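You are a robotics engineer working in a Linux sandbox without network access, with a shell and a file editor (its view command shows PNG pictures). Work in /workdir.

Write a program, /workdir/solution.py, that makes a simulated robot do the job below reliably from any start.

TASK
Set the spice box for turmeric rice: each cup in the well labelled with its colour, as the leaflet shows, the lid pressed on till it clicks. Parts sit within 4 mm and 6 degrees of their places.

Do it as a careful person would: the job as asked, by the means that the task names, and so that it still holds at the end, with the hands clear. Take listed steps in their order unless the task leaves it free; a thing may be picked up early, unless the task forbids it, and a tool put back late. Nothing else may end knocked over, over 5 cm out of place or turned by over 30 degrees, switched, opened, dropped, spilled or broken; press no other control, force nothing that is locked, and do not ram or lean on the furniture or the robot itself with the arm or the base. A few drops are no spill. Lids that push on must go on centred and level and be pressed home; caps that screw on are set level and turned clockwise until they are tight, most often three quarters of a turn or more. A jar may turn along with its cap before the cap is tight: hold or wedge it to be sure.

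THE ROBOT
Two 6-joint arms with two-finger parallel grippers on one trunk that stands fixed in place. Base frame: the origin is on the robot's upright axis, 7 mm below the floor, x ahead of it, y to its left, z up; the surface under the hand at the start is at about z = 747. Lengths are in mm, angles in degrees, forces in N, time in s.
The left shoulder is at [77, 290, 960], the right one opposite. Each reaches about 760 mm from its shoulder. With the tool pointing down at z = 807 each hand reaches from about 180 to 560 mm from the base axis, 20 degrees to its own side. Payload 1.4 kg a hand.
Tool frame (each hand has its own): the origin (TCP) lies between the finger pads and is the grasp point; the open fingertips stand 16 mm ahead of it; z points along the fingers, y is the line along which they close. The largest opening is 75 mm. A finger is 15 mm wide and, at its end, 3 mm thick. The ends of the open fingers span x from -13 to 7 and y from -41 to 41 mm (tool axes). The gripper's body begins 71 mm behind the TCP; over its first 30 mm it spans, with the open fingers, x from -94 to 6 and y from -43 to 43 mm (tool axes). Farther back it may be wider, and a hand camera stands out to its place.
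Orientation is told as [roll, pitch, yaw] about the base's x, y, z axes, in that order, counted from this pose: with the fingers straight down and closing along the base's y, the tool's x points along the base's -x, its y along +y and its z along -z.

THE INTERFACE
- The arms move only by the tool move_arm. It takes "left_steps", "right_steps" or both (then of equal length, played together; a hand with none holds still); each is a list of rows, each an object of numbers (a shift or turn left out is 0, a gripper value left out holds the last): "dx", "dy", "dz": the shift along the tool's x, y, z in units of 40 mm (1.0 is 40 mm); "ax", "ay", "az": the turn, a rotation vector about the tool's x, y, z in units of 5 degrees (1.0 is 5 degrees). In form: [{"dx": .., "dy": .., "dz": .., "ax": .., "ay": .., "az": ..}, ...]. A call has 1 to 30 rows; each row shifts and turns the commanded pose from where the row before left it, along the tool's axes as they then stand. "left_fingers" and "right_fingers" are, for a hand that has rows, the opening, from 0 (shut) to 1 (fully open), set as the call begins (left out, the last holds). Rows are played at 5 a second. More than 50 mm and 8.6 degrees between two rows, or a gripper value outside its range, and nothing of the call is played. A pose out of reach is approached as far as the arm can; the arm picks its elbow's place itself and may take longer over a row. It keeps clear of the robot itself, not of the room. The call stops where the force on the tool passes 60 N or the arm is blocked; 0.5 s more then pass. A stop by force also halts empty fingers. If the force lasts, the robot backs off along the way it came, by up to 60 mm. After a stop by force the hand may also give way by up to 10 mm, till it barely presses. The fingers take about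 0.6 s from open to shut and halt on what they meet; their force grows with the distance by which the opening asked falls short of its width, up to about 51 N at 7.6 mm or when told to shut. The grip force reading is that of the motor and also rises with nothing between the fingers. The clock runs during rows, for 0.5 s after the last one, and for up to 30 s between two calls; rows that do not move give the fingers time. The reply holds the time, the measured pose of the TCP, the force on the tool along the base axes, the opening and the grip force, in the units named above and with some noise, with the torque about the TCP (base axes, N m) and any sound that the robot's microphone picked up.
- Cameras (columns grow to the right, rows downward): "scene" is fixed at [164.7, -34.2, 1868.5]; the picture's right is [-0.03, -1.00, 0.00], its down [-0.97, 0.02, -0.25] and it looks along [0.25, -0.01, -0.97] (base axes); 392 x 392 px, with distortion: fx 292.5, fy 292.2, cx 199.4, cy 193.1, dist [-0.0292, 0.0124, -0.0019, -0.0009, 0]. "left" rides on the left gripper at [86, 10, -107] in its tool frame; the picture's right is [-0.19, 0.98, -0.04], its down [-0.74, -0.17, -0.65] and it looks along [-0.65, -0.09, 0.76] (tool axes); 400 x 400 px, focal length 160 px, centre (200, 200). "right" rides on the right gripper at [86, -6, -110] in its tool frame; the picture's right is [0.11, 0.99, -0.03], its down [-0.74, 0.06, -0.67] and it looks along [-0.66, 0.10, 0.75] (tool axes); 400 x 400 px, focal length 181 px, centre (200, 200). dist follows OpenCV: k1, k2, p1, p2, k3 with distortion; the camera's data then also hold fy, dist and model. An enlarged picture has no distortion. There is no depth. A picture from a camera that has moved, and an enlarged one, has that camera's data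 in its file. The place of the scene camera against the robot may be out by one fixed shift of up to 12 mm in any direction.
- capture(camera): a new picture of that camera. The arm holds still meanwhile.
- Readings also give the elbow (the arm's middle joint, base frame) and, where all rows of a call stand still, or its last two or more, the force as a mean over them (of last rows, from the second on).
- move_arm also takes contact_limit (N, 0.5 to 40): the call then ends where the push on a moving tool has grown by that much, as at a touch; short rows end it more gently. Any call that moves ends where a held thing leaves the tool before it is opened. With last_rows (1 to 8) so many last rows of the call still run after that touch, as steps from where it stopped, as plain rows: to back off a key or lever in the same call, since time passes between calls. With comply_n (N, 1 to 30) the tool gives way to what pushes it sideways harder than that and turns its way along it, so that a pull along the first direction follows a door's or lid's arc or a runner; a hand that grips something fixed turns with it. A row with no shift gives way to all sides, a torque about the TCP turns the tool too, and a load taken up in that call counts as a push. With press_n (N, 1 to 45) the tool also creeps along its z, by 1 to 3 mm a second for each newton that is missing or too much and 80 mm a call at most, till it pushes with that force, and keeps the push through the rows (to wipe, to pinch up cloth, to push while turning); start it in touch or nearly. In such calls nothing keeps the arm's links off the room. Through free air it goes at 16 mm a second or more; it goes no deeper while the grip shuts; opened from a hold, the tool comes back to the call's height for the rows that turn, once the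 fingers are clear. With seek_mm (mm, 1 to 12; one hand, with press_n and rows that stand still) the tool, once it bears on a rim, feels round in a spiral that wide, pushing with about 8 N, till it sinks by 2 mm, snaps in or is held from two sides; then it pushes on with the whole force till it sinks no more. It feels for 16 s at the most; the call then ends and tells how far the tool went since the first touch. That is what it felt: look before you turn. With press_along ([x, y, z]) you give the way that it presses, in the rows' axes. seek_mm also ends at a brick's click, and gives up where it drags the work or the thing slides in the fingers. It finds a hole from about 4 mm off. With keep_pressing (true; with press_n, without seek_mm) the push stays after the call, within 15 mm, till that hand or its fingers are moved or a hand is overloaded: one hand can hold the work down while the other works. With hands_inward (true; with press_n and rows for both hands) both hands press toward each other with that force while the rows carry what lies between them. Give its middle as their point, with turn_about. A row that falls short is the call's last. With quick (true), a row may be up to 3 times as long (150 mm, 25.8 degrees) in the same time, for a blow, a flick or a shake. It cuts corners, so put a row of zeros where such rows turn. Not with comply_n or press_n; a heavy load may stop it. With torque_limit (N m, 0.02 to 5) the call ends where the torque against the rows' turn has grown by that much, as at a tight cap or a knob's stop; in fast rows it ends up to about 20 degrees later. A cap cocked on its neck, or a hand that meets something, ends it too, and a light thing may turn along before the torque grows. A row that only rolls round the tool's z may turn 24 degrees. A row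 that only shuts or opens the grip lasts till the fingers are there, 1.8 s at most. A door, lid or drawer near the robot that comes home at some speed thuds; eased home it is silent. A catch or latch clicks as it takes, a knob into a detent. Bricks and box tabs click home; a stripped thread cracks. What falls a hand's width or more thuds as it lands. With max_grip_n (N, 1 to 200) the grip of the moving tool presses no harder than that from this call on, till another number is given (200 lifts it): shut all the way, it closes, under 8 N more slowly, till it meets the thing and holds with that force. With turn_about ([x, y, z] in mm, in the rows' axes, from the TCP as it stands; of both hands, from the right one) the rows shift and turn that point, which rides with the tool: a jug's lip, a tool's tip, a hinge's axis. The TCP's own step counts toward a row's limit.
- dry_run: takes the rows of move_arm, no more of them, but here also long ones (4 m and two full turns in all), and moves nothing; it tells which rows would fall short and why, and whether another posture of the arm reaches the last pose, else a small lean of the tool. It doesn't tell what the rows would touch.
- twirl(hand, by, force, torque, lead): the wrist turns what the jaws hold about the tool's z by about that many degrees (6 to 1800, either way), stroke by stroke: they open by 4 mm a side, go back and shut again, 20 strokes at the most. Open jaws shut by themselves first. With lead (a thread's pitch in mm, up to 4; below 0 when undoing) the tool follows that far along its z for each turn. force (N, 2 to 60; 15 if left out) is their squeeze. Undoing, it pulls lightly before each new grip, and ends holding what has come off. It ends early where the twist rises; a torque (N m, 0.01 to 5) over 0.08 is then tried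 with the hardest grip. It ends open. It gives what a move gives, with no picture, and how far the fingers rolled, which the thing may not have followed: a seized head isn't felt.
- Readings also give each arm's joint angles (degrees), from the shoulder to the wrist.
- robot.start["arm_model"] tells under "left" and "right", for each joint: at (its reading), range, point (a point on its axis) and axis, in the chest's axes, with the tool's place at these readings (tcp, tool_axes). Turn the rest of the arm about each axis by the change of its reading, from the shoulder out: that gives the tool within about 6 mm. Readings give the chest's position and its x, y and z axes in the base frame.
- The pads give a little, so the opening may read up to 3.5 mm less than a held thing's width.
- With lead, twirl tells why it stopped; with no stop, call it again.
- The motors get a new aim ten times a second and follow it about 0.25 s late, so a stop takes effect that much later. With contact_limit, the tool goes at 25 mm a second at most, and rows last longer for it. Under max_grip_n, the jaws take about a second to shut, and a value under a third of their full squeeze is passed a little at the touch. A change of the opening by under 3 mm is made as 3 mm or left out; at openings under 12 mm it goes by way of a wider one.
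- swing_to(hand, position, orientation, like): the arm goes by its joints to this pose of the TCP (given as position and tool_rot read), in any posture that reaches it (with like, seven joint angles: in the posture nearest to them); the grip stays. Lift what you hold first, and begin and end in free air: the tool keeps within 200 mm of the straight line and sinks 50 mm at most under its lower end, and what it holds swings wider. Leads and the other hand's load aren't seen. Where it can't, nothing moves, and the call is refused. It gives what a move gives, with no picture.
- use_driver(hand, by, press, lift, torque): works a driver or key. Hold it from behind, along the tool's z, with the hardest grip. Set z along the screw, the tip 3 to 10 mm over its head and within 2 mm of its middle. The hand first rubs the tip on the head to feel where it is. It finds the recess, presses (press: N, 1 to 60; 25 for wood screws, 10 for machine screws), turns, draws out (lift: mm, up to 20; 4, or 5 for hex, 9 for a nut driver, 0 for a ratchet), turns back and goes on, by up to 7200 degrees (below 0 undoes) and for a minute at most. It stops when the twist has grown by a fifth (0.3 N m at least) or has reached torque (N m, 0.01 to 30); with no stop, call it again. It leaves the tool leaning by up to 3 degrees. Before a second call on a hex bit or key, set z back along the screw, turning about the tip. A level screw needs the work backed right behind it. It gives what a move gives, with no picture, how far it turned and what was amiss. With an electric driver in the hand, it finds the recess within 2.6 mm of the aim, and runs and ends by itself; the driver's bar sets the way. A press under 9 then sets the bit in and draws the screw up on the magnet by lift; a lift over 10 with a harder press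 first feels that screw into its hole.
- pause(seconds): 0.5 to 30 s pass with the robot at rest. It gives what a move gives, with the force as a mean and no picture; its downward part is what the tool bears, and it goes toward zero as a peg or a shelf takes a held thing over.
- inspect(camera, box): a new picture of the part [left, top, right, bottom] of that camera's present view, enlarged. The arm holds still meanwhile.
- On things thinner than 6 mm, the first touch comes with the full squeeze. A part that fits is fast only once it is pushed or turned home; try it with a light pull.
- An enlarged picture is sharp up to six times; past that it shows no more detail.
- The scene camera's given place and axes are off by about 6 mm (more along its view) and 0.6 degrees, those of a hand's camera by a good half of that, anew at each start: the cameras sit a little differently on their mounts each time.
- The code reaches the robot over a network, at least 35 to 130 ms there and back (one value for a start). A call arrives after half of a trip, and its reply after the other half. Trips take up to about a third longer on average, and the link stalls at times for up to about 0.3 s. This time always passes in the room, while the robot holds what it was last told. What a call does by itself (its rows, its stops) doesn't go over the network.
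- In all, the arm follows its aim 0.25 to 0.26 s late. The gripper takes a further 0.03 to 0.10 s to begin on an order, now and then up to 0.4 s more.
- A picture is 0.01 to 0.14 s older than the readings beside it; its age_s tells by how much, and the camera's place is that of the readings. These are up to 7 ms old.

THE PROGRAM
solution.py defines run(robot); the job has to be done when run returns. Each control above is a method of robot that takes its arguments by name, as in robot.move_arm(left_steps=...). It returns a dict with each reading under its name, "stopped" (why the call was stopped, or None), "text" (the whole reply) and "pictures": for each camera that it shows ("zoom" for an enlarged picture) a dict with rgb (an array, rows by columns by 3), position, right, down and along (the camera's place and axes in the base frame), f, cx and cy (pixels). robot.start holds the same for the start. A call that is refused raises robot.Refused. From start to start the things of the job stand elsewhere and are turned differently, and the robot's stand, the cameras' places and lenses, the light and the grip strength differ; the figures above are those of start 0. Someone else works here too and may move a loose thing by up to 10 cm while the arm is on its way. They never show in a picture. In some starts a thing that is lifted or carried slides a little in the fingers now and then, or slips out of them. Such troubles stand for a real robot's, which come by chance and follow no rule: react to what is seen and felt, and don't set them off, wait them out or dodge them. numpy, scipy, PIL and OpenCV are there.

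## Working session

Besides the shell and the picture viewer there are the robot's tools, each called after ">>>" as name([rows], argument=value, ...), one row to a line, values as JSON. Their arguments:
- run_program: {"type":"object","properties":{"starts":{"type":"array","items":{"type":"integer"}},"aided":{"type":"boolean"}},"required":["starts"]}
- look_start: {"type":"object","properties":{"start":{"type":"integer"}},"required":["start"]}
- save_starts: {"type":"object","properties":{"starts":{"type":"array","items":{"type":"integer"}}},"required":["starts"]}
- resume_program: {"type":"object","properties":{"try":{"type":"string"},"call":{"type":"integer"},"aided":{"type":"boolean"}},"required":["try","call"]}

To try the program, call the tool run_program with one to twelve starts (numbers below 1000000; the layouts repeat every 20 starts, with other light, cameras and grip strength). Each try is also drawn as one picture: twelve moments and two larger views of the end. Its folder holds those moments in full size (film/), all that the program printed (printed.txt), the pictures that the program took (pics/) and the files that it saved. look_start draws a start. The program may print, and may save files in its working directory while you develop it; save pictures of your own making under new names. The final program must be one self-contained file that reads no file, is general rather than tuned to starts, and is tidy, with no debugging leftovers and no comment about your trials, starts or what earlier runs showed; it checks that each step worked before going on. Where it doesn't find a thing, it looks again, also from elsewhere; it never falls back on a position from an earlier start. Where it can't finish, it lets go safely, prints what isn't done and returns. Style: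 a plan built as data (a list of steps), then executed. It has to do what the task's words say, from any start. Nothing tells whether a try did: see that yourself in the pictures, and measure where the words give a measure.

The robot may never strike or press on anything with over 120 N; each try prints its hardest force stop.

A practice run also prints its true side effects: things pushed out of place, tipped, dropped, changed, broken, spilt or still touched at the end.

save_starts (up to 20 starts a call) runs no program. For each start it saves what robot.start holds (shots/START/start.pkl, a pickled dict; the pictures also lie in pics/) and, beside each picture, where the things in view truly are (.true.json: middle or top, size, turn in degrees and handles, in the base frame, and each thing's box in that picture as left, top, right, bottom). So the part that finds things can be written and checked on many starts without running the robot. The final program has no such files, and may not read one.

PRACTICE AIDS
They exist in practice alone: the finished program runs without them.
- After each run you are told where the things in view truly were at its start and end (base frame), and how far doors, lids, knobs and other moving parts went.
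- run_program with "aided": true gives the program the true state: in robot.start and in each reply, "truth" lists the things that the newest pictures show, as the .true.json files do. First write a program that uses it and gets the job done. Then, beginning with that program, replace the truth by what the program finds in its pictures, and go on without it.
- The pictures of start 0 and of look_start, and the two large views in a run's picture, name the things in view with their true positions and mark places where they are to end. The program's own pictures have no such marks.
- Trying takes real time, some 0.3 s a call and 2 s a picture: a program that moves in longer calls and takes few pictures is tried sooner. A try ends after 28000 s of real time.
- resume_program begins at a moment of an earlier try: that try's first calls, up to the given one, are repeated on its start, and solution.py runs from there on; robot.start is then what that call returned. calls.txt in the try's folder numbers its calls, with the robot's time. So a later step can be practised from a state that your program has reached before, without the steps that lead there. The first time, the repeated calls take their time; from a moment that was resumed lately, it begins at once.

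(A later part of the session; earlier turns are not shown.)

```bash
cd /workdir && cat src/c_arm.py src/d_scene.py
```

```text
# ---------------------------------------------------------------- the arms
# Joints, in radians: swing, shoulder (from upright), elbow (from straight), wrist pitch, wrist
# yaw and roll.

SHOULDER_OUT, UPPER_ARM, FOREARM, WRIST, HAND, CRANK = 20.0, 264.0, 252.3, 74.0, 166.3, 44.0
JOINT_MIN = np.radians([-100, -80, 12, -70, -80, -115])
JOINT_MAX = np.radians([100, 112, 150, 99.5, 80, 115])
JOINT_FRICTION = np.radians([0.16, 0.33, 0.33, 0.2, 0.2, 0.2])  # how far a joint trails its aim
JOINT_STIFFNESS = np.array([80e3, 80e3, 80e3, 10e3, 10e3, 10e3])  # N mm per radian
FULL_OPENING = 75.0


def forward(joints):
    """The tool's pose, from the shoulder's axis, at these joint angles."""
    swing, shoulder, elbow, pitch, yaw, roll = joints
    out, side = level(swing), level(swing + np.pi / 2)
    upper, fore, wrist = (np.sin(a) * out + np.cos(a) * UP
                          for a in np.cumsum([shoulder, elbow, pitch]))
    z, normal = np.cos(yaw) * wrist + np.sin(yaw) * side, np.cross(side, wrist)
    x = np.cos(roll) * normal + np.sin(roll) * np.cross(z, normal)
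    return from_axes(SHOULDER_OUT * out + UPPER_ARM * upper + FOREARM * fore + WRIST * wrist
                     + HAND * z + CRANK * x, x, z)


def backward(poses):
    """The joint angles for tool poses from the shoulder's axis; out of reach the elbow is straight."""
    x, z = poses[..., :3, 0], poses[..., :3, 2]
    hand = poses[..., :3, 3] - HAND * z - CRANK * x
    swing = np.arctan2(hand[..., 1], hand[..., 0])
    out, side = level(swing), level(swing + np.pi / 2)
    yaw = np.arcsin(np.clip((z * side).sum(axis=-1), -1, 1))
    slope = np.arctan2((z * out).sum(axis=-1), z[..., 2]) % (2 * np.pi)
    normal = np.cos(slope)[..., None] * out - np.sin(slope)[..., None] * UP
    roll = np.arctan2((np.cross(normal, x) * z).sum(axis=-1), (normal * x).sum(axis=-1))
    ahead = length(hand[..., :2]) - WRIST * np.sin(slope) - SHOULDER_OUT
    above = hand[..., 2] - WRIST * np.cos(slope)
    elbow = np.arccos(np.clip((ahead ** 2 + above ** 2 - UPPER_ARM ** 2 - FOREARM ** 2)
                              / (2 * UPPER_ARM * FOREARM), -1, 1))
    shoulder = np.arctan2(ahead, above) - np.arctan2(FOREARM * np.sin(elbow),
                                                     UPPER_ARM + FOREARM * np.cos(elbow))
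    return np.stack([swing, shoulder, elbow, slope - shoulder - elbow, yaw, roll], axis=-1)


def row_between(first, second):
    step = inverse(first) @ second
    values = np.r_[step[:3, 3] / 40, np.degrees(turn_between(np.eye(4), step)) / 5]
    return dict(zip(("dx", "dy", "dz", "ax", "ay", "az"), map(float, values)))


class Arm:
    """One arm with its camera. Poses are true ones: the readings with the joint offsets added."""

    def __init__(self, robot, name):
        self.robot, self.name = robot, name
        axis = robot.start["arm_model"][name]["point"][0]
        self.base = np.array([axis[0], axis[1], 0.0]) + robot.start["chest position"]
        self.outward = np.sign(axis[1])
        self.offsets = np.zeros(6)      # true joint angles less those read
        self.mount_error = np.eye(4)    # true camera pose from the one given
        self.trim = np.zeros(6)         # what the aim needs on top of a goal to get there
        self.empty_trim = self.trim     # the trim before the hand took up a load
        self.drift = np.zeros(6)        # the way each joint last went
        self.heard = ""
        self.held = None                # pose of what the hand holds, in the tool frame
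        self.read(robot.start)
        self.aim = self.motor_pose      # the commanded pose
        self.goal = self.joints         # the joint readings last asked for
        self.mount = inverse(self.motor_pose) @ given_pose(robot.start["pictures"][name])

    def read(self, reply):
        turn = Rotation.from_euler("xyz", reply[self.name + "_tool_rot"], degrees=True)
        self.motor_pose = frame(reply[self.name + "_position"], turn.as_rotvec()) @ frame(turn=(0, np.pi, 0))
        self.joints = backward(shifted(self.motor_pose, -self.base))
        self.opening = reply[self.name + "_width"]
        self.force = np.array(reply[self.name + "_contact_force"])
        self.heard += " ".join(line for line in reply["text"].splitlines() if line.startswith("heard"))

    def pose_at(self, joints):
        return shifted(forward(joints + self.offsets), self.base)

    def joints_for(self, poses):
        return backward(shifted(poses, -self.base)) - self.offsets

    @property
    def pose(self):
        return self.pose_at(self.joints)

    @property
    def target(self):
        return self.pose_at(self.goal)

    def heading_to(self, point):
        return np.arctan2(point[1] - self.base[1], point[0] - self.base[0])

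    def distance_to(self, points):
        return length(points[..., :2] - self.base[:2])

    def leeway(self, poses):
        """Degrees to the nearest joint limit at each pose; below zero it is out of reach."""
        joints = self.joints_for(poses)
        elbow = joints[..., 2] + self.offsets[2] - JOINT_MIN[2]
        return np.degrees(np.minimum(np.minimum(joints - JOINT_MIN, JOINT_MAX - joints).min(axis=-1), elbow))

    # -- moving

    def path(self, end, stride):
        """Joint readings along an arc round the shoulder, drawn in wherever it is out of reach."""
        start = self.target
        first, last = self.heading_to(start[:3, 3]), self.heading_to(end[:3, 3])
        near, far = (frame(turn=-a * UP) @ shifted(pose, -self.base)
                     for a, pose in ((first, start), (last, end)))
        turn = turn_between(near, far)
        degrees = np.degrees(length(turn) + abs(last - first))
        count = int(np.ceil(max(length(end[:3, 3] - start[:3, 3]) / stride, degrees / 5, 1)))
        path = []
        for share in (1 - np.cos(np.pi * np.arange(1, count + 1) / count)) / 2:
            heading = first + share * (last - first)
            between = frame(near[:3, 3] + share * (far - near)[:3, 3], share * turn) @ shifted(near, -near[:3, 3])
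            pose = frame(self.base, heading * UP) @ between
            options = shifted(np.tile(pose, (60, 1, 1)), -2.0 * np.arange(60)[:, None] * level(heading))
            within = self.joints_for(options[np.argmax(self.leeway(options) >= 0)])
            path.append(np.clip(within, JOINT_MIN, JOINT_MAX))
        return path

    def play(self, path, rest=1, opening=None, **options):
        """Send the arm through these joint readings; then it stands still for some rows."""
        rows = []
        for joints in path:
            change = joints - self.goal
            self.drift = np.where(np.abs(change) > 2e-4, np.sign(change), self.drift)
            aim = shifted(forward(joints + self.trim + JOINT_FRICTION * self.drift), self.base)
            shift, turn = aim[:3, 3] - self.aim[:3, 3], turn_between(self.aim, aim)
            pieces = int(max(length(shift) / 48, np.degrees(length(turn)) / 8.3)) + 1
            for _ in range(pieces):
                after = frame(self.aim[:3, 3] + shift / pieces, turn / pieces) @ shifted(self.aim, -self.aim[:3, 3])
                rows.append(row_between(self.aim, after))
                self.aim = after
            self.goal = joints
        rows += [{"dx": 0.0}] * rest
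        if opening is not None:
            options[self.name + "_fingers"] = float(np.clip(opening / FULL_OPENING, 0, 1))
        for first in range(0, len(rows), 30):
            reply = self.robot.move_arm(**{self.name + "_steps": rows[first:first + 30]}, **options)
            self.read(reply)
            if reply["stopped"] or "short" in reply["text"]:
                self.aim, self.goal, self.trim = self.motor_pose, self.joints, np.zeros(6)
                raise Trouble(f"the {self.name} arm was stopped: {reply['stopped'] or 'out of reach'}")

    def move(self, pose, stride=28.0, rest=1, opening=None):
        self.play(self.path(pose, stride), rest, opening)

    def learn(self, most=0.1):
        """Take up what the soft joints have left undone of the last move."""
        self.trim = np.clip(self.trim + 0.8 * (self.goal - self.joints), -most, most)

    def relax(self):
        """Ask for no more than to stay where the hand is, without its load."""
        self.goal, self.trim, self.drift = self.joints, self.empty_trim, np.zeros(6)
        self.play([self.goal])

    def push(self, point, force):
        """Lean with a force at a point, by aiming each joint as far beyond as its spring needs."""
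        local = apply(inverse(self.pose), point)
        levers = np.array([apply(self.pose_at(self.joints + nudge), local) - point for nudge in 1e-4 * np.eye(6)])
        self.goal, self.drift = self.joints, np.zeros(6)
        self.trim = self.empty_trim + 1e4 * levers @ force / JOINT_STIFFNESS
        self.play([self.goal], rest=2)

    def settle(self, pose, within=1.0, stride=15.0, tries=5):
        """Move to a pose in free air and correct until the readings are there."""
        for _ in range(tries):
            self.move(pose, stride)
            if length((self.pose - pose)[:3, 3] * (1, 1, 0.4)) < within:
                return
            self.learn()

    def rise_to(self, z, stride=15.0):
        if self.target[2, 3] < z - 1:
            self.move(at_height(self.target, z), stride, rest=0)

    def travel(self, pose, safe_z, opening=None):
        """Go up to a safe height, over, and down to the pose."""
        self.rise_to(safe_z)
        self.move(at_height(pose, max(pose[2, 3], safe_z)), opening=opening)
        if pose[2, 3] < safe_z:
            self.move(pose, 15.0)

    def park(self, safe_z):
        heading = self.outward * np.radians(25)
        home = tool_pose(self.base + 240 * level(heading) + 20 * UP, heading, np.radians(5))
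        if length((self.target - home)[:3, 3]) > 5:
            self.travel(home, safe_z)

    def open_to(self, opening):
        self.play([], 3, opening)

    def shut(self, newtons):
        self.empty_trim = self.trim
        self.play([], 2, 0.0, max_grip_n=newtons)

    # -- looking

    def look(self, point=None, radius=None):
        """A picture of this hand's camera: all of its view, or enlarged round a ball."""
        whole = self.robot.start["pictures"][self.name]
        size = whole["rgb"].shape[0]
        half = size / 2
        if point is not None:
            camera = self.pose @ self.mount @ self.mount_error
            local = apply(inverse(camera), point)
            ring = np.cross(unit(local), level(np.linspace(0, 2 * np.pi, 16)))
            ring = local + radius * unit(ring)
            pixels = (whole["cx"], whole["cy"]) + whole["f"] * ring[:, :2] / np.maximum(ring[:, 2:], 1)
            low, high = np.clip([pixels.min(axis=0), pixels.max(axis=0)], 0, size)
            half = int(max((high - low).max() / 2, size / 11))
        if half > 0.45 * size:
            picture = self.robot.capture(camera=self.name)["pictures"][self.name]
        else:
            column, row = (int(v) for v in np.clip((low + high) / 2, half, size - half))
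            box = [column - half, row - half, column + half, row + half]
            picture = self.robot.inspect(camera=self.name, box=box)["pictures"]["zoom"]
        self.joints = backward(shifted(given_pose(picture) @ inverse(self.mount), -self.base))
        return View(picture, self.pose @ self.mount @ self.mount_error, self.pose, self.opening)

    def viewpoint(self, point, distance, slant, turn, safe_z):
        """The reachable pose nearest to a wished view of a point: from that far, slanted that many
        degrees from overhead, and from that many degrees round it."""
        slants = np.arange(15, 63, 3) if self.held is None else 196 - lean_of(self.target)
        far, slants, turns = np.meshgrid(distance + np.arange(-100, 260, 20), slants,
                                         turn * np.linspace(0, 1, 6))
        headings = self.heading_to(point) + np.radians(turns)
        sight = tool_pose(point, headings, np.radians(slants))[..., :3, 2]
        poses = tool_pose(point - far[..., None] * sight, headings, np.radians(slants - 16))
        poses = shifted(poses, -poses[..., :3, :3] @ self.mount[:3, 3])
        usable = (self.leeway(poses) > 8) & (poses[..., 2, 3] >= safe_z) & (poses[..., 0, 3] > 270)
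        cost = np.abs(slants - slant) + 0.4 * np.abs(turns - turn) + 0.1 * np.abs(far - distance) + 1e3 * ~usable
        return poses[np.unravel_index(cost.argmin(), cost.shape)] if usable.any() else None


def given_pose(picture):
    axes = np.column_stack([picture["right"], picture["down"], picture["along"]])
    return frame(picture["position"], Rotation.from_matrix(axes).as_rotvec())


Sighting = namedtuple("Sighting", "arm joints box size")  # box: its pose from the camera at that size


def calibrate(arms, sightings, box, size, size_spread):
    """Find the joint offsets and camera mounts under which all sightings show one level box.

    Sets them in the arms; returns the box's pose, the parts' size and the worst misfit in mm.
    """
    spread = np.r_[np.radians([1, 1, 1, 3, 3, 3]), 2.0, 2.0, 2.5, np.radians([0.3, 0.3, 0.3])]
    heading = np.arctan2(box[1, 0], box[0, 0])

    def unpack(values):
        for arm, own in zip(arms, values[5:].reshape(len(arms), 12) * spread):
            arm.offsets, arm.mount_error = own[:6], frame(own[6:9], own[9:])
        return (frame(box[:3, 3] + values[:3], (heading + np.radians(values[3])) * UP),
                size * (1 + size_spread * values[4]))

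    def misfits(values):
        pose, true_size = unpack(values)
        rows = []
        for arm, joints, seen, assumed in sightings:
            seen = shifted(seen, seen[:3, 3] * (true_size / assumed - 1))
            seen = arm.pose_at(joints) @ arm.mount @ arm.mount_error @ seen
            rows.append(np.r_[(seen - pose)[:3, 3], 4 * np.degrees(turn_between(pose, seen))])
        return np.array(rows)

    values = least_squares(lambda v: np.r_[misfits(v).ravel() / 0.8, v[4:]], np.zeros(5 + 12 * len(arms))).x
    return *unpack(values), np.abs(misfits(values)).max()


# ---------------------------------------------------------------- what is on the table

BOX_SUPPORT, CUP_SUPPORT, LID_SUPPORT = 0.6, 0.6, 0.55  # least share of a drawing found in a picture
GAUGE_VIEWS = ((290, 22, 0), (230, 38, 60), (200, 52, 0), (230, 38, -60))  # distance, slant, turn
MAP_CELL = 5


class Scene:
    """What the hand cameras have found out about the things on the table."""

    def __init__(self, robot):
        self.arms = [Arm(robot, "left"), Arm(robot, "right")]
        self.size, self.table_z, self.safe_z = 1.0, ROUGH_TABLE_Z, ROUGH_TABLE_Z + 125
        self.box = self.lid = None
        self.well_of = {}       # spice: its well, in the box's proportions
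        self.seated = {}        # spice: foot of its seated cup, in the box's proportions
        self.loose = {}         # spice: pose of a cup that stands anywhere else
        self.clicked = False    # whether the lid has been heard to click
        self.bare = np.zeros(table_grid(0, MAP_CELL).shape[:2], bool)

    @property
    def holder(self):
        return next((arm for arm in self.arms if arm.held is not None), None)

    def in_box(self, foot, box=None):
        return (self.box if box is None else box) @ frame(foot * self.size)

    def over_box(self, point):
        return length((point - self.box[:3, 3])[:2]) < BOX_R * self.size

    def seated_tubes(self):
        return [cup_tube(self.in_box(foot), self.size) for foot in self.seated.values()]

    def box_tubes(self, box):
        return [Tube(box, BOX_INNER_R * self.size, BOX_R * self.size, 0.0, BOX_H * self.size)]

    def obstacles(self, but=None):
        """Upright tubes that stand for the table and all the parts but one."""
        tubes = [Tube(frame(self.table_z * UP), -1e4, 1e4, 0.0, 3.0)]
        tubes += [cup_tube(pose, self.size) for spice, pose in self.loose.items() if spice != but]
        if but != "box":
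            tubes += self.box_tubes(self.box) + self.seated_tubes()
        if but != "lid" and self.lid is not None:
            tubes += lid_tubes(self.lid, self.size)
        return tubes

    def box_drawing(self, cover=()):
        return Drawing(partial(box_outline, feet=list(self.seated.values())), self.size, cover)

    def held_cover(self, arm):
        """The tubes by which what a hand holds blocks its camera's view."""
        if arm.held is None:
            return []
        if len(self.seated) == len(SPICES):
            return lid_tubes(arm.pose @ arm.held, self.size)
        return [cup_tube(arm.pose @ arm.held, self.size, less=-1.5)._replace(bottom=-1.5)]

    def bring(self, arm, pose, opening=None):
        """Take a hand to a pose, with the other one out of its way."""
        for other in self.arms:
            if other is not arm:
                other.park(self.safe_z)
        arm.travel(pose, self.safe_z, opening)

    def bare_round(self, radius):
        """For each cell of the map, the share of a disc round it that is bare table."""
        return correlate(self.bare, ring_kernel(-MAP_CELL, radius, MAP_CELL)[0])

    def free_spots(self):
        """Poses on bare table, handy for both arms, where a cup can stand for a new grip."""
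        grid = table_grid(self.table_z, MAP_CELL)
        room = distance_from(grid + 10 * UP, self.obstacles()[1:])
        farthest = np.maximum(*(arm.distance_to(grid) for arm in self.arms))
        score = np.minimum(room, 80) - 0.3 * np.abs(farthest - 440)
        usable = (self.bare_round(2 * CUP_R) > 0.99) & (room > 2 * CUP_R) & (grid[..., 0] > 280)
        return [frame(spot) for spot in peaks(np.where(usable, score, -1e3), grid, -1e2, 45, 8)]

    def box_can_slide(self, shift):
        """Whether the box would meet nothing but bare table on a way."""
        grid = table_grid(self.table_z, MAP_CELL)
        offsets = (grid - self.box[:3, 3])[..., :2]
        along = np.clip(offsets @ shift[:2] / (shift @ shift), 0, 1)
        swept = length(offsets - along[..., None] * shift[:2]) < BOX_R * self.size + 8
        swept &= length(offsets) > BOX_R * self.size + 25
        return (swept & ~self.bare).sum() < 12 and distance_from(grid[swept], self.obstacles("box")[1:]).min() > 0

    # -- searching

    def overviews(self, hints):
        """Wide views: of the hinted places from three sides, then of the whole table.

        Hints may be added meanwhile.
        """
        arms = [self.holder] if self.holder else self.arms
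        sweep = [arm.base + 480 * level(np.radians(angle) * arm.outward)
                 for angle in (-10, 20, -45) for arm in arms[::-1]]
        wishes = [(place, 0) for place in sweep]
        for _ in range(12):
            while hints:
                place = hints.pop()
                wishes[:0] = [(place, turn) for turn in (0, 45, -45)]
            if not wishes:
                return
            place, turn = wishes.pop(0)
            place = np.r_[place[:2], self.table_z + 35]
            arm = min(arms, key=lambda arm: arm.distance_to(place))
            pose = arm.viewpoint(place, 240 if self.holder else 370, 21, turn, self.safe_z)
            if pose is not None:
                self.bring(arm, pose, None if self.holder else FULL_OPENING)
                yield arm, self.wide_view(arm)

    def wide_view(self, arm):
        view = arm.look()
        self.bare |= bare_table(view, self.table_z, MAP_CELL)
        return view

    def fit_box_near(self, arm, top_middle):
        view = arm.look(top_middle - 15 * UP, 1.45 * BOX_R * self.size)
        feet = list(self.seated.values())
        return view, fit_unknown_box(view, top_middle, self.size, feet, self.held_cover(arm))

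    def find_box(self):
        top = self.table_z + BOX_H * self.size
        if self.box is None:
            hints = wooden_rounds(self.arms[0].look(), top, hollow=False)[:1]
        else:
            hints = [self.box[:3, 3]]
        for arm, overview in self.overviews(hints):
            for middle in wooden_rounds(overview, top, hollow=False):
                view, fit = self.fit_box_near(arm, middle)
                if fit.support > BOX_SUPPORT and abs(fit.pose[2, 3] - self.table_z) < 70:
                    self.box = self.turned_as_labelled(view, fit.pose) if self.well_of else fit.pose
                    return
        raise Trouble("the box was not found")

    def turned_as_labelled(self, view, box):
        """Of the six ways that the box may be turned, the one with every colour in its place."""
        def misfit(pose):
            seen, wanted = [], []
            for spice, well in self.well_of.items():
                filled = spice in self.seated
                points = apply(pose, self.size * disc(well + filled * (CUP_H - 2) * UP, LABEL_R - 4))
                cover = self.box_tubes(pose) + [cup_tube(self.in_box(foot, pose), self.size, less=3)
                                                for foot in self.seated.values()]
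                colours = view.colours(points[~hidden(points, view.eye, cover)])
                if len(colours) > 20:
                    seen.append(tint(np.median(colours, axis=0), 100.0))
                    wanted.append((SPICE_COLOURS if filled else LABEL_COLOURS)[spice])
            return np.var(np.subtract(seen, wanted), axis=0).sum() if len(seen) > 4 else np.inf

        return min((box @ frame(turn=k * np.pi / 3 * UP) for k in range(6)), key=misfit)

    def gauge_arms(self):
        """Look at the box from several sides with each hand, and make their views agree."""
        self.find_box()
        sightings, box = [], self.box
        for arm in sorted(self.arms, key=lambda arm: arm.distance_to(box[:3, 3])):
            for wish in GAUGE_VIEWS:
                top = np.r_[box[:2, 3], self.table_z + BOX_H]
                pose = arm.viewpoint(top, *wish, self.safe_z)
                if pose is None:
                    continue
                self.bring(arm, pose)
                view, fit = self.fit_box_near(arm, top)
                if fit.support > BOX_SUPPORT:
                    sixths = np.round(turn_between(fit.pose, box)[2] / (np.pi / 3))
                    seen = inverse(view.camera) @ fit.pose @ frame(turn=sixths * np.pi / 3 * UP)
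                    sightings.append(Sighting(arm, arm.joints, seen, self.size))
            if sum(sighting.arm is arm for sighting in sightings) < 3:
                raise Trouble(f"the {arm.name} hand lost sight of the box")
        self.box, size, misfit = calibrate(self.arms, sightings, box, self.size, 0.1)
        if misfit > 5:
            raise Trouble("the views of the box don't agree")
        self.size, self.table_z = size, self.box[2, 3]
        self.safe_z = self.table_z + (BOX_H + CUP_H) * size + 20
        self.bare[:] = False

    def read_labels(self):
        """Learn which well is labelled for which spice."""
        costs = 0.0
        for arm, _ in self.overviews([self.box[:3, 3]]):
            view = arm.look(apply(self.box, DECK_H * UP), 1.15 * BOX_R * self.size)
            fit = self.box_drawing().locate(self.box, view, 10)
            if fit.support < BOX_SUPPORT:
                break
            tints = label_tints(view, fit.pose, self.size)
            if tints is not None:
                costs = costs + np.array([mismatch(seen, LABEL_COLOURS) for seen in tints])
                order, lead = best_assignment(costs)
                if lead > 0.15:
                    self.well_of = {SPICES[k]: well for k, well in zip(order, WELLS)}
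                    return
        raise Trouble("the wells' labels could not be read")

    def find_lid(self):
        top = self.table_z + LID_H * self.size
        left = self.arms[0]
        hint = left.base + 470 * level(np.radians(12)) if self.lid is None else self.lid[:3, 3]
        for arm, overview in self.overviews([hint]):
            for middle in wooden_rounds(overview, top, hollow=True):
                view = arm.look(middle, 1.35 * LID_R * self.size)
                fit = fit_round(Drawing(lid_outline, self.size, self.box_tubes(self.box)), view, middle, LID_H)
                if fit.support > LID_SUPPORT and abs(fit.pose[2, 3] - self.table_z) < 15:
                    self.lid = frame(fit.pose[:3, 3])
                    return
        raise Trouble("the lid was not found")

    def map_table(self):
        """Look for bare table between the arms."""
        next(self.overviews([(self.arms[0].base + self.arms[1].base) / 2 + (300, 0, 0)]), None)

    def cup_under(self, arm, rim, cover):
        """The pose and the tint of the cup that seems to have its rim at a point, if there is one."""
        view = arm.look(rim - 10 * UP, 2.1 * CUP_R)
        in_box = self.over_box(rim)
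        foot_z = self.table_z + (FLOOR_H + 6 if in_box else 3)
        guess = frame(on_level(view.eye, rim, foot_z + CUP_H * self.size) - CUP_H * self.size * UP)
        fit = Drawing(cup_outline, self.size, cover).locate(guess, view, 15, 15 if in_box else 3)
        seen = spice_tint(view, fit.pose, self.size, cover)
        if fit.support < CUP_SUPPORT or abs(fit.pose[2, 3] - foot_z) > 22 or seen is None:
            return None
        return fit.pose if in_box else frame(on_level(view.eye, fit.pose[:3, 3], foot_z)), seen

    def find_cups(self):
        """Find all the cups that are not yet seated, and tell them apart."""
        wanted = [k for k, spice in enumerate(SPICES) if spice not in self.seated]
        hints = [np.mean(list(self.loose.values()), axis=0)[:3, 3]] if self.loose else []
        poses, costs = [], []
        for count, (arm, overview) in enumerate(self.overviews(hints)):
            rims = small_rounds(overview, self.table_z + CUP_H * self.size + 3, self.size)
            for rim in sorted(rims, key=lambda rim: length(rim - overview.eye)):
                cover = [cup_tube(pose, self.size) for pose in poses] + self.seated_tubes()
                if distance_from(rim - 10 * UP, cover) > 12:
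                    found = self.cup_under(arm, rim, cover + self.box_tubes(self.box))
                    if found:
                        poses.append(found[0])
                        costs.append(mismatch(found[1], SPICE_COLOURS)[wanted])
            if len(poses) >= len(wanted):
                order, _ = best_assignment(np.transpose(costs))
                self.loose = {SPICES[k]: poses[n] for k, n in zip(wanted, order)}
                return
            if poses and count == 0:
                hints.append(np.mean(poses, axis=0)[:3, 3])
        raise Trouble(f"only {len(poses)} of {len(wanted)} cups were found standing")

    # -- looking closely

    def see_box(self, arm, reach=0.0):
        """Bring the box's pose up to date from where the hand is."""
        view = arm.look()
        drawing = self.box_drawing(self.held_cover(arm))
        fit = drawing.locate(self.box, view, reach) if reach else drawing.fit(self.box, view, 2.0)
        if fit.support < BOX_SUPPORT:
            raise Trouble("the box is not where it was")
        self.box = fit.pose

    def see_cup(self, arm, guess, reach, cover):
        view = arm.look(apply(guess, CUP_H / 2 * UP), 1.45 * CUP_R * self.size + reach)
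        fit = Drawing(cup_outline, self.size, cover).locate(guess, view, reach, 6.0)
        if fit.support < CUP_SUPPORT:
            raise Trouble("the cup is not where it was")
        return fit.pose

    def see_lid(self, arm, guess, reach):
        fit = Drawing(lid_outline, self.size).locate(guess, arm.look(), reach)
        if fit.support < LID_SUPPORT:
            raise Trouble("the lid is not where it was")
        return fit.pose


def on_level(eye, point, z):
    """Where the line of sight to a point meets a height."""
    return eye + (point - eye) * (z - eye[2]) / (point[2] - eye[2])


def best_assignment(costs):
    """The cheapest choice of a column for each row, and its lead over the next best."""
    rows, columns = linear_sum_assignment(costs)
    rivals = []
    for row, column in zip(rows, columns):
        barred = np.array(costs)
        barred[row, column] = 1e3
        rivals.append(barred[linear_sum_assignment(barred)].sum())
    return columns, min(rivals) - costs[rows, columns].sum()
```

```bash
cd /workdir && cat src/e_reach.py src/f_skills.py src/g_plan.py
```

```text
# ---------------------------------------------------------------- choosing how to hold things

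PINCH = np.array([2.0, 0.0, 15.0])  # the tool's point that lies on the axis of what it holds
TILTS = np.radians(np.arange(0, 46, 3))
TURNS = np.radians(np.arange(-85, 86, 5))
CAMERA_ROOM = 24.0
CUP_BITES = {17.0: 0.0, 13.0: 0.8}  # how far the fingertips go below a rim, and the cost of that
KNOB_BITES = {23.0: 0.0}
WIDE_GAP, NARROW_GAP = 6.0, 2.5     # between an open finger and a cup, outside the box and in it
HOOK_OPENING = 62.0
REGRIP_COST = 1.5
WORST_WELL_COST = 5.0

Grip = namedtuple("Grip", "arm bite tilt")
Stance = namedtuple("Stance", "cost heading")


def pinching(point, heading, tilt):
    """Tool poses with the fingertips at a point."""
    poses = tool_pose(point, heading, tilt)
    return shifted(poses, -poses[..., :3, :3] @ PINCH)


def carrying(arm, seat, heading, above=0.0):
    """The tool's pose, at a heading, that has the held part upright over a seat."""
    tool = inverse(arm.held)
    jaws = (seat @ tool)[:3, 1]
    return seat @ frame(above * UP, wrapped(heading - np.arctan2(-jaws[0], jaws[1])) * UP) @ tool


def finger_points(opening):
    """Points on the wedge-shaped fingers, in the tool frame."""
    return np.array([(x, side * (opening / 2 + y), 16 - back)
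                     for back in (0, 5, 10, 13, 16, 19, 22, 25, 29, 35, 45, 60)
                     for x in np.linspace(-3 - 0.72 * back, 6.5, 3) for side in (-1, 1)
                     for y in (0, 3 + 0.25 * back + 0.2 * max(back - 23, 0))])


def distance_from(points, tubes):
    """How far each point is from the nearest of some upright tubes; below zero it is inside."""
    nearest = np.full(points.shape[:-1], 100.0)
    for tube in tubes:
        local = points - tube.pose[:3, 3]
        radius = length(local[..., :2])
        beside, above = np.maximum(tube.inner - radius, radius - tube.outer), local[..., 2] - tube.top
        outside = np.hypot(np.maximum(beside, 0), np.maximum(above, 0))
        nearest = np.minimum(nearest, outside + np.minimum(np.maximum(beside, above), 0))
    return nearest


def clearance(arm, poses, opening, tubes):
    """The room that the fingers and the camera have at each of a list of poses."""
    points = np.vstack([arm.mount[:3, 3], finger_points(opening)])
    room = distance_from(points @ poses[:, :3, :3].transpose(0, 2, 1) + poses[:, None, :3, 3], tubes)
    room[:, 0] -= CAMERA_ROOM
    return room.min(axis=1)


def awkwardness(arm, poses, opening, tubes, margin=1.5):
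    """A cost for working at each pose: infinite where the arm can't reach it or has no room."""
    leeway = np.minimum(arm.leeway(poses), arm.leeway(shifted(poses, 55 * UP)) + 3)
    reached = leeway > 3 + 2 * margin
    room = np.full(leeway.shape, -100.0)
    room[reached] = clearance(arm, poses[reached], opening, tubes)
    tilt = np.degrees(np.arccos(-poses[..., 2, 2]))
    cost = (0.15 * np.maximum(18 - leeway, 0) + np.maximum(4 - room, 0) + 0.1 * np.maximum(12 - room, 0)
            + 0.02 * np.abs(tilt - 12) + 0.1 * np.maximum(tilt - 24, 0))
    return np.where(room > margin, cost, np.inf)


def grips_at(scene, top, bites, opening, tubes):
    """The best stance for each grip by which a part can be held with its top at a point."""
    found = {}
    for arm in scene.arms:
        headings = arm.heading_to(top) + TURNS
        for bite, extra in bites.items():
            poses = pinching(top - bite * UP, headings, TILTS[:, None])
            costs = awkwardness(arm, poses, opening, tubes) + 0.7 * np.abs(TURNS) + extra
            found.update({Grip(arm, bite, tilt): Stance(row.min(), headings[row.argmin()])
                          for tilt, row in zip(TILTS, costs) if row.min() < np.inf})
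    return found


def stance_to_put(arm, seat, opening, tubes):
    """The best stance in which a hand can stand what it holds on a seat."""
    headings = arm.heading_to(seat[:3, 3]) + TURNS
    poses = np.array([carrying(arm, seat, heading) for heading in headings])
    costs = awkwardness(arm, poses, opening, tubes, margin=-0.5) + 0.7 * np.abs(TURNS)
    return Stance(costs.min(), headings[costs.argmin()])


def shared_grip(here, there):
    """The cost of the best grip that serves at two places, and that grip."""
    costs = {grip: here[grip].cost + there[grip].cost for grip in here if grip in there}
    grip = min(costs, key=costs.get, default=None)
    return costs.get(grip, np.inf), grip


def cup_opening(scene, cup):
    return 2 * (CUP_R * scene.size + (NARROW_GAP if scene.over_box(cup[:3, 3]) else WIDE_GAP))


def cup_grips(scene, spice, cup):
    top = apply(cup, CUP_H * scene.size * UP)
    return grips_at(scene, top, CUP_BITES, cup_opening(scene, cup), scene.obstacles(but=spice))


def stations(scene, spice):
    """Where a cup may be put next, its well or a free spot, with the cost of going on from there."""
    well = scene.in_box(scene.well_of[spice])
    at_well = cup_grips(scene, spice, well)
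    found = [(well, at_well, 0.0)]
    for spot in scene.free_spots():
        at_spot = cup_grips(scene, spice, spot)
        found.append((spot, at_spot, REGRIP_COST + shared_grip(at_spot, at_well)[0]))
    return found


def worst_well(scene, shift):
    """The cost of the hardest of the empty wells, if the box were shifted."""
    box, worst = shifted(scene.box, shift), 0.0
    cups = {spice: scene.in_box(well, box) for spice, well in scene.well_of.items()}
    for count, spice in enumerate(SPICES):
        if spice not in scene.seated:
            tubes = scene.box_tubes(box) + [cup_tube(cups[other], scene.size) for other in SPICES[:count]]
            grips = grips_at(scene, apply(cups[spice], CUP_H * scene.size * UP), CUP_BITES,
                             2 * (CUP_R * scene.size + NARROW_GAP), tubes)
            worst = max(worst, min((stance.cost for stance in grips.values()), default=np.inf))
    return worst


def hook_for(scene, heading):
    """The cost, arm and pose for hooking two fingers behind the box's wall, to pull against a heading."""
    turns, insets, tilts = np.meshgrid(np.radians(np.arange(-15, 16, 5)), np.arange(44, 76, 4), TILTS)
    tips = apply(scene.box, (DECK_H * scene.size + 6) * UP) - scene.size * insets[..., None] * level(heading + turns)
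    poses = pinching(tips, heading + turns, tilts)
    costs = np.array([awkwardness(arm, poses, HOOK_OPENING, scene.obstacles()) + 3 * np.abs(turns)
                      - 0.02 * insets for arm in scene.arms])
    best = np.unravel_index(costs.argmin(), costs.shape)
    return costs[best], scene.arms[best[0]], poses[best[1:]]


def plan_pull(scene):
    """The shortest free pull of the box that brings its wells within reach: arm, hook and shift."""
    middle = scene.box[:3, 3]
    headings = np.linspace(*(arm.heading_to(middle) for arm in scene.arms), 5)
    hooks = [(heading, *hook_for(scene, heading)) for heading in headings]
    options = []
    for distance in range(30, 211, 15):
        for heading, cost, arm, hook in hooks:
            shift = -distance * level(heading)
            if cost < np.inf and scene.box_can_slide(shift):
                options.append((worst_well(scene, shift), arm, hook, shift))
        options.sort(key=lambda option: option[0])
        if options and options[0][0] < 0.7 * WORST_WELL_COST:
            break
    return options[0] if options else (np.inf, None, None, None)


# ---------------------------------------------------------------- handling
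# "see" stands for a function that finds a part near a guessed pose: see(arm, guess, reach).

CUP_SQUEEZE, KNOB_SQUEEZE = 25, 200
KNOB_OPENING = 55.0
LID_PUSHES = (6, 12, 18, 24, 30, 36, 42, 48)
LID_SEAT = (BOX_H - LIP_H) * UP


def take(scene, grip, heading, pose, see, height, width, opening, squeeze):
    """Pinch the top of a part of some height and width, lift it, and see how it hangs."""
    arm = grip.arm

    def above(mm):
        return pinching(apply(pose, (height - grip.bite) * UP) + mm * UP, heading, grip.tilt)

    scene.bring(arm, above(55), opening)
    pose = see(arm, pose, 16)
    for mm in (grip.bite + 8, 0):
        for _ in range(3):
            arm.settle(above(mm), 1.2, stride=8.0, tries=2)
            pose = see(arm, pose, 5)
            if length((arm.pose - above(mm))[:3, 3]) < 2.2:
                break
    arm.shut(squeeze)
    if abs(arm.opening - width) > 4:
        arm.open_to(opening)
        raise Trouble("the fingers did not close on the part")
    arm.held = inverse(arm.pose) @ pose
    see_held(arm, see)
    arm.settle(shifted(arm.target, 45 * UP), 2.5, stride=10.0, tries=3)
    see_held(arm, see)


def see_held(arm, see):
    pose = see(arm, arm.pose @ arm.held, 7)
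    arm.held = inverse(arm.pose) @ pose


def offset_from_seat(scene, arm, foot, see):
    """Where the held part's foot is seen from its seat in the box."""
    see_held(arm, see)
    scene.see_box(arm)
    return (arm.pose @ arm.held - scene.in_box(foot))[:3, 3]


def hover_over_seat(scene, arm, foot, heading, see, heights):
    """Bring the held part over its seat in the box, at falling heights."""
    scene.bring(arm, carrying(arm, scene.in_box(foot), heading, heights[0]))
    for reach, above in zip((16, 5, 5), heights):
        see_held(arm, see)
        scene.see_box(arm, reach)
        arm.settle(carrying(arm, scene.in_box(foot), heading, above), 1.5, stride=8.0, tries=3)


def is_borne(arm):
    return (arm.pose - arm.target)[2, 3] > 5.5


def steer_in(scene, arm, foot, see, depth):
    """Steer the held part by eye into the mouth of a seat that is so deep."""
    for count in range(30):
        offset = offset_from_seat(scene, arm, foot, see)
        miss, over = length(offset[:2]), offset[2] - depth
        if over < -3 or (is_borne(arm) and miss < 0.4):
            return
        if length((arm.pose - arm.target)[:2, 3]) > 9 or (over < 1 and miss > 3):
            arm.move(shifted(arm.pose, 5 * UP))
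            continue
        if is_borne(arm):
            down = 0.0
        elif miss < 0.6 + 0.04 * count or over < 1:
            down = 3.5
        else:
            down = max(over - 2.5, 0.0)
        arm.move(shifted(arm.target, -np.r_[0.8 * offset[:2], down]))
    raise Trouble("the part did not go into its seat")


def lower_till_borne(arm, expected):
    arm.move(shifted(arm.pose, -(expected + 3) * UP), stride=4.0)
    for _ in range(8):
        if is_borne(arm):
            return
        arm.move(shifted(arm.target, -3 * UP))
    raise Trouble("nothing bore the part")


def let_go(arm, gap):
    arm.relax()
    arm.open_to(arm.opening + 2 * gap)
    arm.held = None
    arm.move(shifted(arm.target, 26 * UP), stride=4.0, rest=0)
    arm.move(shifted(arm.target, 45 * UP), stride=15.0)


# -- cups

def cup_seer(scene, spice):
    def see(arm, guess, reach):
        cover = scene.obstacles(but=spice)[1:]
        if scene.over_box(guess[:3, 3]):
            cover.append(Tube(scene.box, -1e3, BOX_R * scene.size, 0.0, DECK_H * scene.size - 0.5))
        return scene.see_cup(arm, guess, reach, cover)
    return see


def take_cup(scene, spice):
    """Lift a cup by the grip that gets it to its well most easily."""
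    cup = scene.loose[spice]
    here = cup_grips(scene, spice, cup)
    options = [(*shared_grip(here, there), onward) for _, there, onward in stations(scene, spice)]
    cost, grip, onward = min(options, key=lambda option: option[0] + option[2])
    if cost + onward == np.inf:
        raise Trouble("there is no way to bring the cup to its well")
    take(scene, grip, here[grip].heading, cup, cup_seer(scene, spice), CUP_H * scene.size,
         2 * CUP_R * scene.size, cup_opening(scene, cup), CUP_SQUEEZE)


def set_down(scene, spice, spot, heading):
    arm = scene.holder
    scene.bring(arm, carrying(arm, spot, heading, 25))
    see_held(arm, cup_seer(scene, spice))
    arm.settle(carrying(arm, spot, heading, 12), 2.5, stride=8.0, tries=2)
    lower_till_borne(arm, 12)
    scene.loose[spice] = frame((arm.pose @ arm.held)[:3, 3])
    let_go(arm, WIDE_GAP)


def seat_cup(scene, spice, heading):
    arm, well, see = scene.holder, scene.well_of[spice], cup_seer(scene, spice)
    rim, depth = (BOX_H - FLOOR_H) * scene.size, (DECK_H - FLOOR_H) * scene.size
    hover_over_seat(scene, arm, well, heading, see, (rim + 18, rim + 6, depth + 6))
    steer_in(scene, arm, well, see, depth)
    lower_till_borne(arm, (arm.pose @ arm.held - scene.in_box(well))[2, 3])
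    if offset_from_seat(scene, arm, well, see)[2] > 0.4 * depth:
        raise Trouble("the cup did not go down into its well")
    let_go(arm, NARROW_GAP + 0.5)
    scene.loose[spice] = scene.in_box(well)
    check_seated(scene, arm, spice)


def check_seated(scene, arm, spice):
    """Look at a cup that seems to be in its well, and book it as seated if it is."""
    well = scene.seated[spice] = scene.well_of[spice]
    try:
        scene.see_box(arm, 12)
    finally:
        del scene.seated[spice]
    cup = scene.loose[spice] = cup_seer(scene, spice)(arm, scene.in_box(well), 4)
    foot = apply(inverse(scene.box) @ cup, CUP_H * scene.size * UP) / scene.size - CUP_H * UP
    if length(foot - well) > 3.5 or lean_of(inverse(scene.box) @ cup) > 5:
        raise Trouble("the cup does not sit right in its well")
    scene.seated[spice] = foot
    del scene.loose[spice]
    return foot - well


def draw_box_nearer(scene):
    """Slide the box toward the arms if a well is out of their reach."""
    worst = worst_well(scene, np.zeros(3))
    if worst < WORST_WELL_COST:
        return
    cost, arm, hook, shift = plan_pull(scene)
    if cost >= worst:
        return
    seen_at = scene.box[:3, 3]
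    scene.bring(arm, shifted(hook, 60 * UP), HOOK_OPENING)
    for reach, above in ((16, 28), (5, 0)):
        scene.see_box(arm, reach)
        arm.settle(shifted(hook, scene.box[:3, 3] - seen_at + above * UP), 1.5, stride=8.0, tries=3)
    slide_box(scene, arm, shift)


def slide_box(scene, arm, shift):
    hook, way, start = arm.target, unit(shift), scene.box[:3, 3]
    arm.empty_trim = arm.trim
    try:
        for _ in range(int(length(shift) / 3) + 20):
            if (scene.box[:3, 3] - start) @ way > length(shift) - 3:
                break
            arm.move(shifted(hook, ((arm.pose - hook)[:3, 3] @ way + 6) * way), rest=0)
            arm.learn(most=0.35)
            scene.see_box(arm, 14)
    finally:
        arm.relax()
    arm.move(shifted(arm.target, -3 * way))
    arm.rise_to(scene.safe_z, stride=8.0)


def place_cup(scene, spice):
    """Bring a cup into its well, by way of a free spot where one grip can't do it."""
    for _ in range(4):
        if scene.holder is None:
            draw_box_nearer(scene)
            take_cup(scene, spice)
        arm, tubes = scene.holder, scene.obstacles(but=spice)
        options = [(stance_to_put(arm, seat, cup_opening(scene, seat), tubes), min(onward, 100), seat)
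                   for seat, _, onward in stations(scene, spice)]
        stance, _, seat = min(options, key=lambda option: option[0].cost + option[1])
        if stance.cost == np.inf:
            raise Trouble("there is nowhere to put the cup")
        if scene.over_box(seat[:3, 3]):
            return seat_cup(scene, spice, stance.heading)
        set_down(scene, spice, seat, stance.heading)
    raise Trouble("no grip on the cup reaches its well")


# -- the lid

def take_lid(scene):
    height, tubes = KNOB_H * scene.size, scene.obstacles(but="lid")
    here, there = (grips_at(scene, apply(pose, height * UP), KNOB_BITES, KNOB_OPENING,
                            tubes + lid_tubes(pose, scene.size)[:1])
                   for pose in (scene.lid, scene.in_box(LID_SEAT)))
    _, grip = shared_grip(here, there)
    if grip is None:
        raise Trouble("there is no way to bring the lid to the box")
    take(scene, grip, here[grip].heading, scene.lid, scene.see_lid, height,
         2 * KNOB_R * scene.size, KNOB_OPENING, KNOB_SQUEEZE)


def press_home(scene, arm):
    """Press the lid straight down by its knob, harder and harder, till it clicks."""
    arm.heard = ""
    for newtons in LID_PUSHES:
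        arm.push(apply(arm.pose @ arm.held, (KNOB_H - 8) * scene.size * UP), -newtons * UP)
        offset_from_seat(scene, arm, LID_SEAT, scene.see_lid)
        if "snap" in arm.heard or "click" in arm.heard:
            scene.clicked = True
            break
    arm.relax()


def fit_lid(scene):
    if scene.holder is None:
        take_lid(scene)
    arm, lip, seat = scene.holder, LIP_H * scene.size, scene.in_box(LID_SEAT)
    stance = stance_to_put(arm, seat, KNOB_OPENING, scene.obstacles(but="lid") + lid_tubes(seat, scene.size)[:1])
    hover_over_seat(scene, arm, LID_SEAT, stance.heading, scene.see_lid, (lip + 25, lip + 14, lip + 6))
    steer_in(scene, arm, LID_SEAT, scene.see_lid, lip)
    press_home(scene, arm)
    if not scene.clicked:
        raise Trouble("the lid did not click")
    scene.lid = scene.in_box(LID_SEAT)
    scene.safe_z += KNOB_H
    let_go(arm, 2 * WIDE_GAP)


def withdraw(scene):
    for arm in scene.arms:
        arm.park(scene.safe_z)


# ---------------------------------------------------------------- the plan

Step = namedtuple("Step", "what action")
PLAN = [
    Step("find the box and gauge the arms on it", Scene.gauge_arms),
    Step("read the wells' labels", Scene.read_labels),
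    Step("find the lid", Scene.find_lid),
    Step("find free room on the table", Scene.map_table),
    Step("find the cups", Scene.find_cups),
    *(Step(f"put the {spice} cup in its well", partial(place_cup, spice=spice)) for spice in SPICES),
    Step("press the lid on till it clicks", fit_lid),
    Step("take the hands away", withdraw),
]
ATTEMPTS = 5


def recover(scene):
    """Lift the hands clear and look again for whatever had been found."""
    for arm in scene.arms:
        if arm.opening < 10:
            arm.held, arm.trim = None, arm.empty_trim
        arm.rise_to(scene.safe_z, stride=8.0)
    if scene.box is not None:
        scene.bare[:] = False
        scene.find_box()
    if scene.loose:
        scene.map_table()
    if scene.holder is None:
        if scene.loose:
            scene.find_cups()
        elif scene.lid is not None:
            scene.find_lid()


def carry_out(scene, step):
    """Try a step, with a new look round after each failure. Tells whether it got done."""
    for attempt in range(ATTEMPTS):
        try:
            if attempt:
                recover(scene)
            step.action(scene)
            return True
        except Trouble as trouble:
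            print(f"{step.what}: {trouble}")
    return False


def run(robot):
    scene = Scene(robot)
    for count, step in enumerate(PLAN):
        if not carry_out(scene, step):
            print("Not done: " + "; ".join(step.what for step in PLAN[count:]))
            return
    print("The spice box is set and its lid has clicked.")
```

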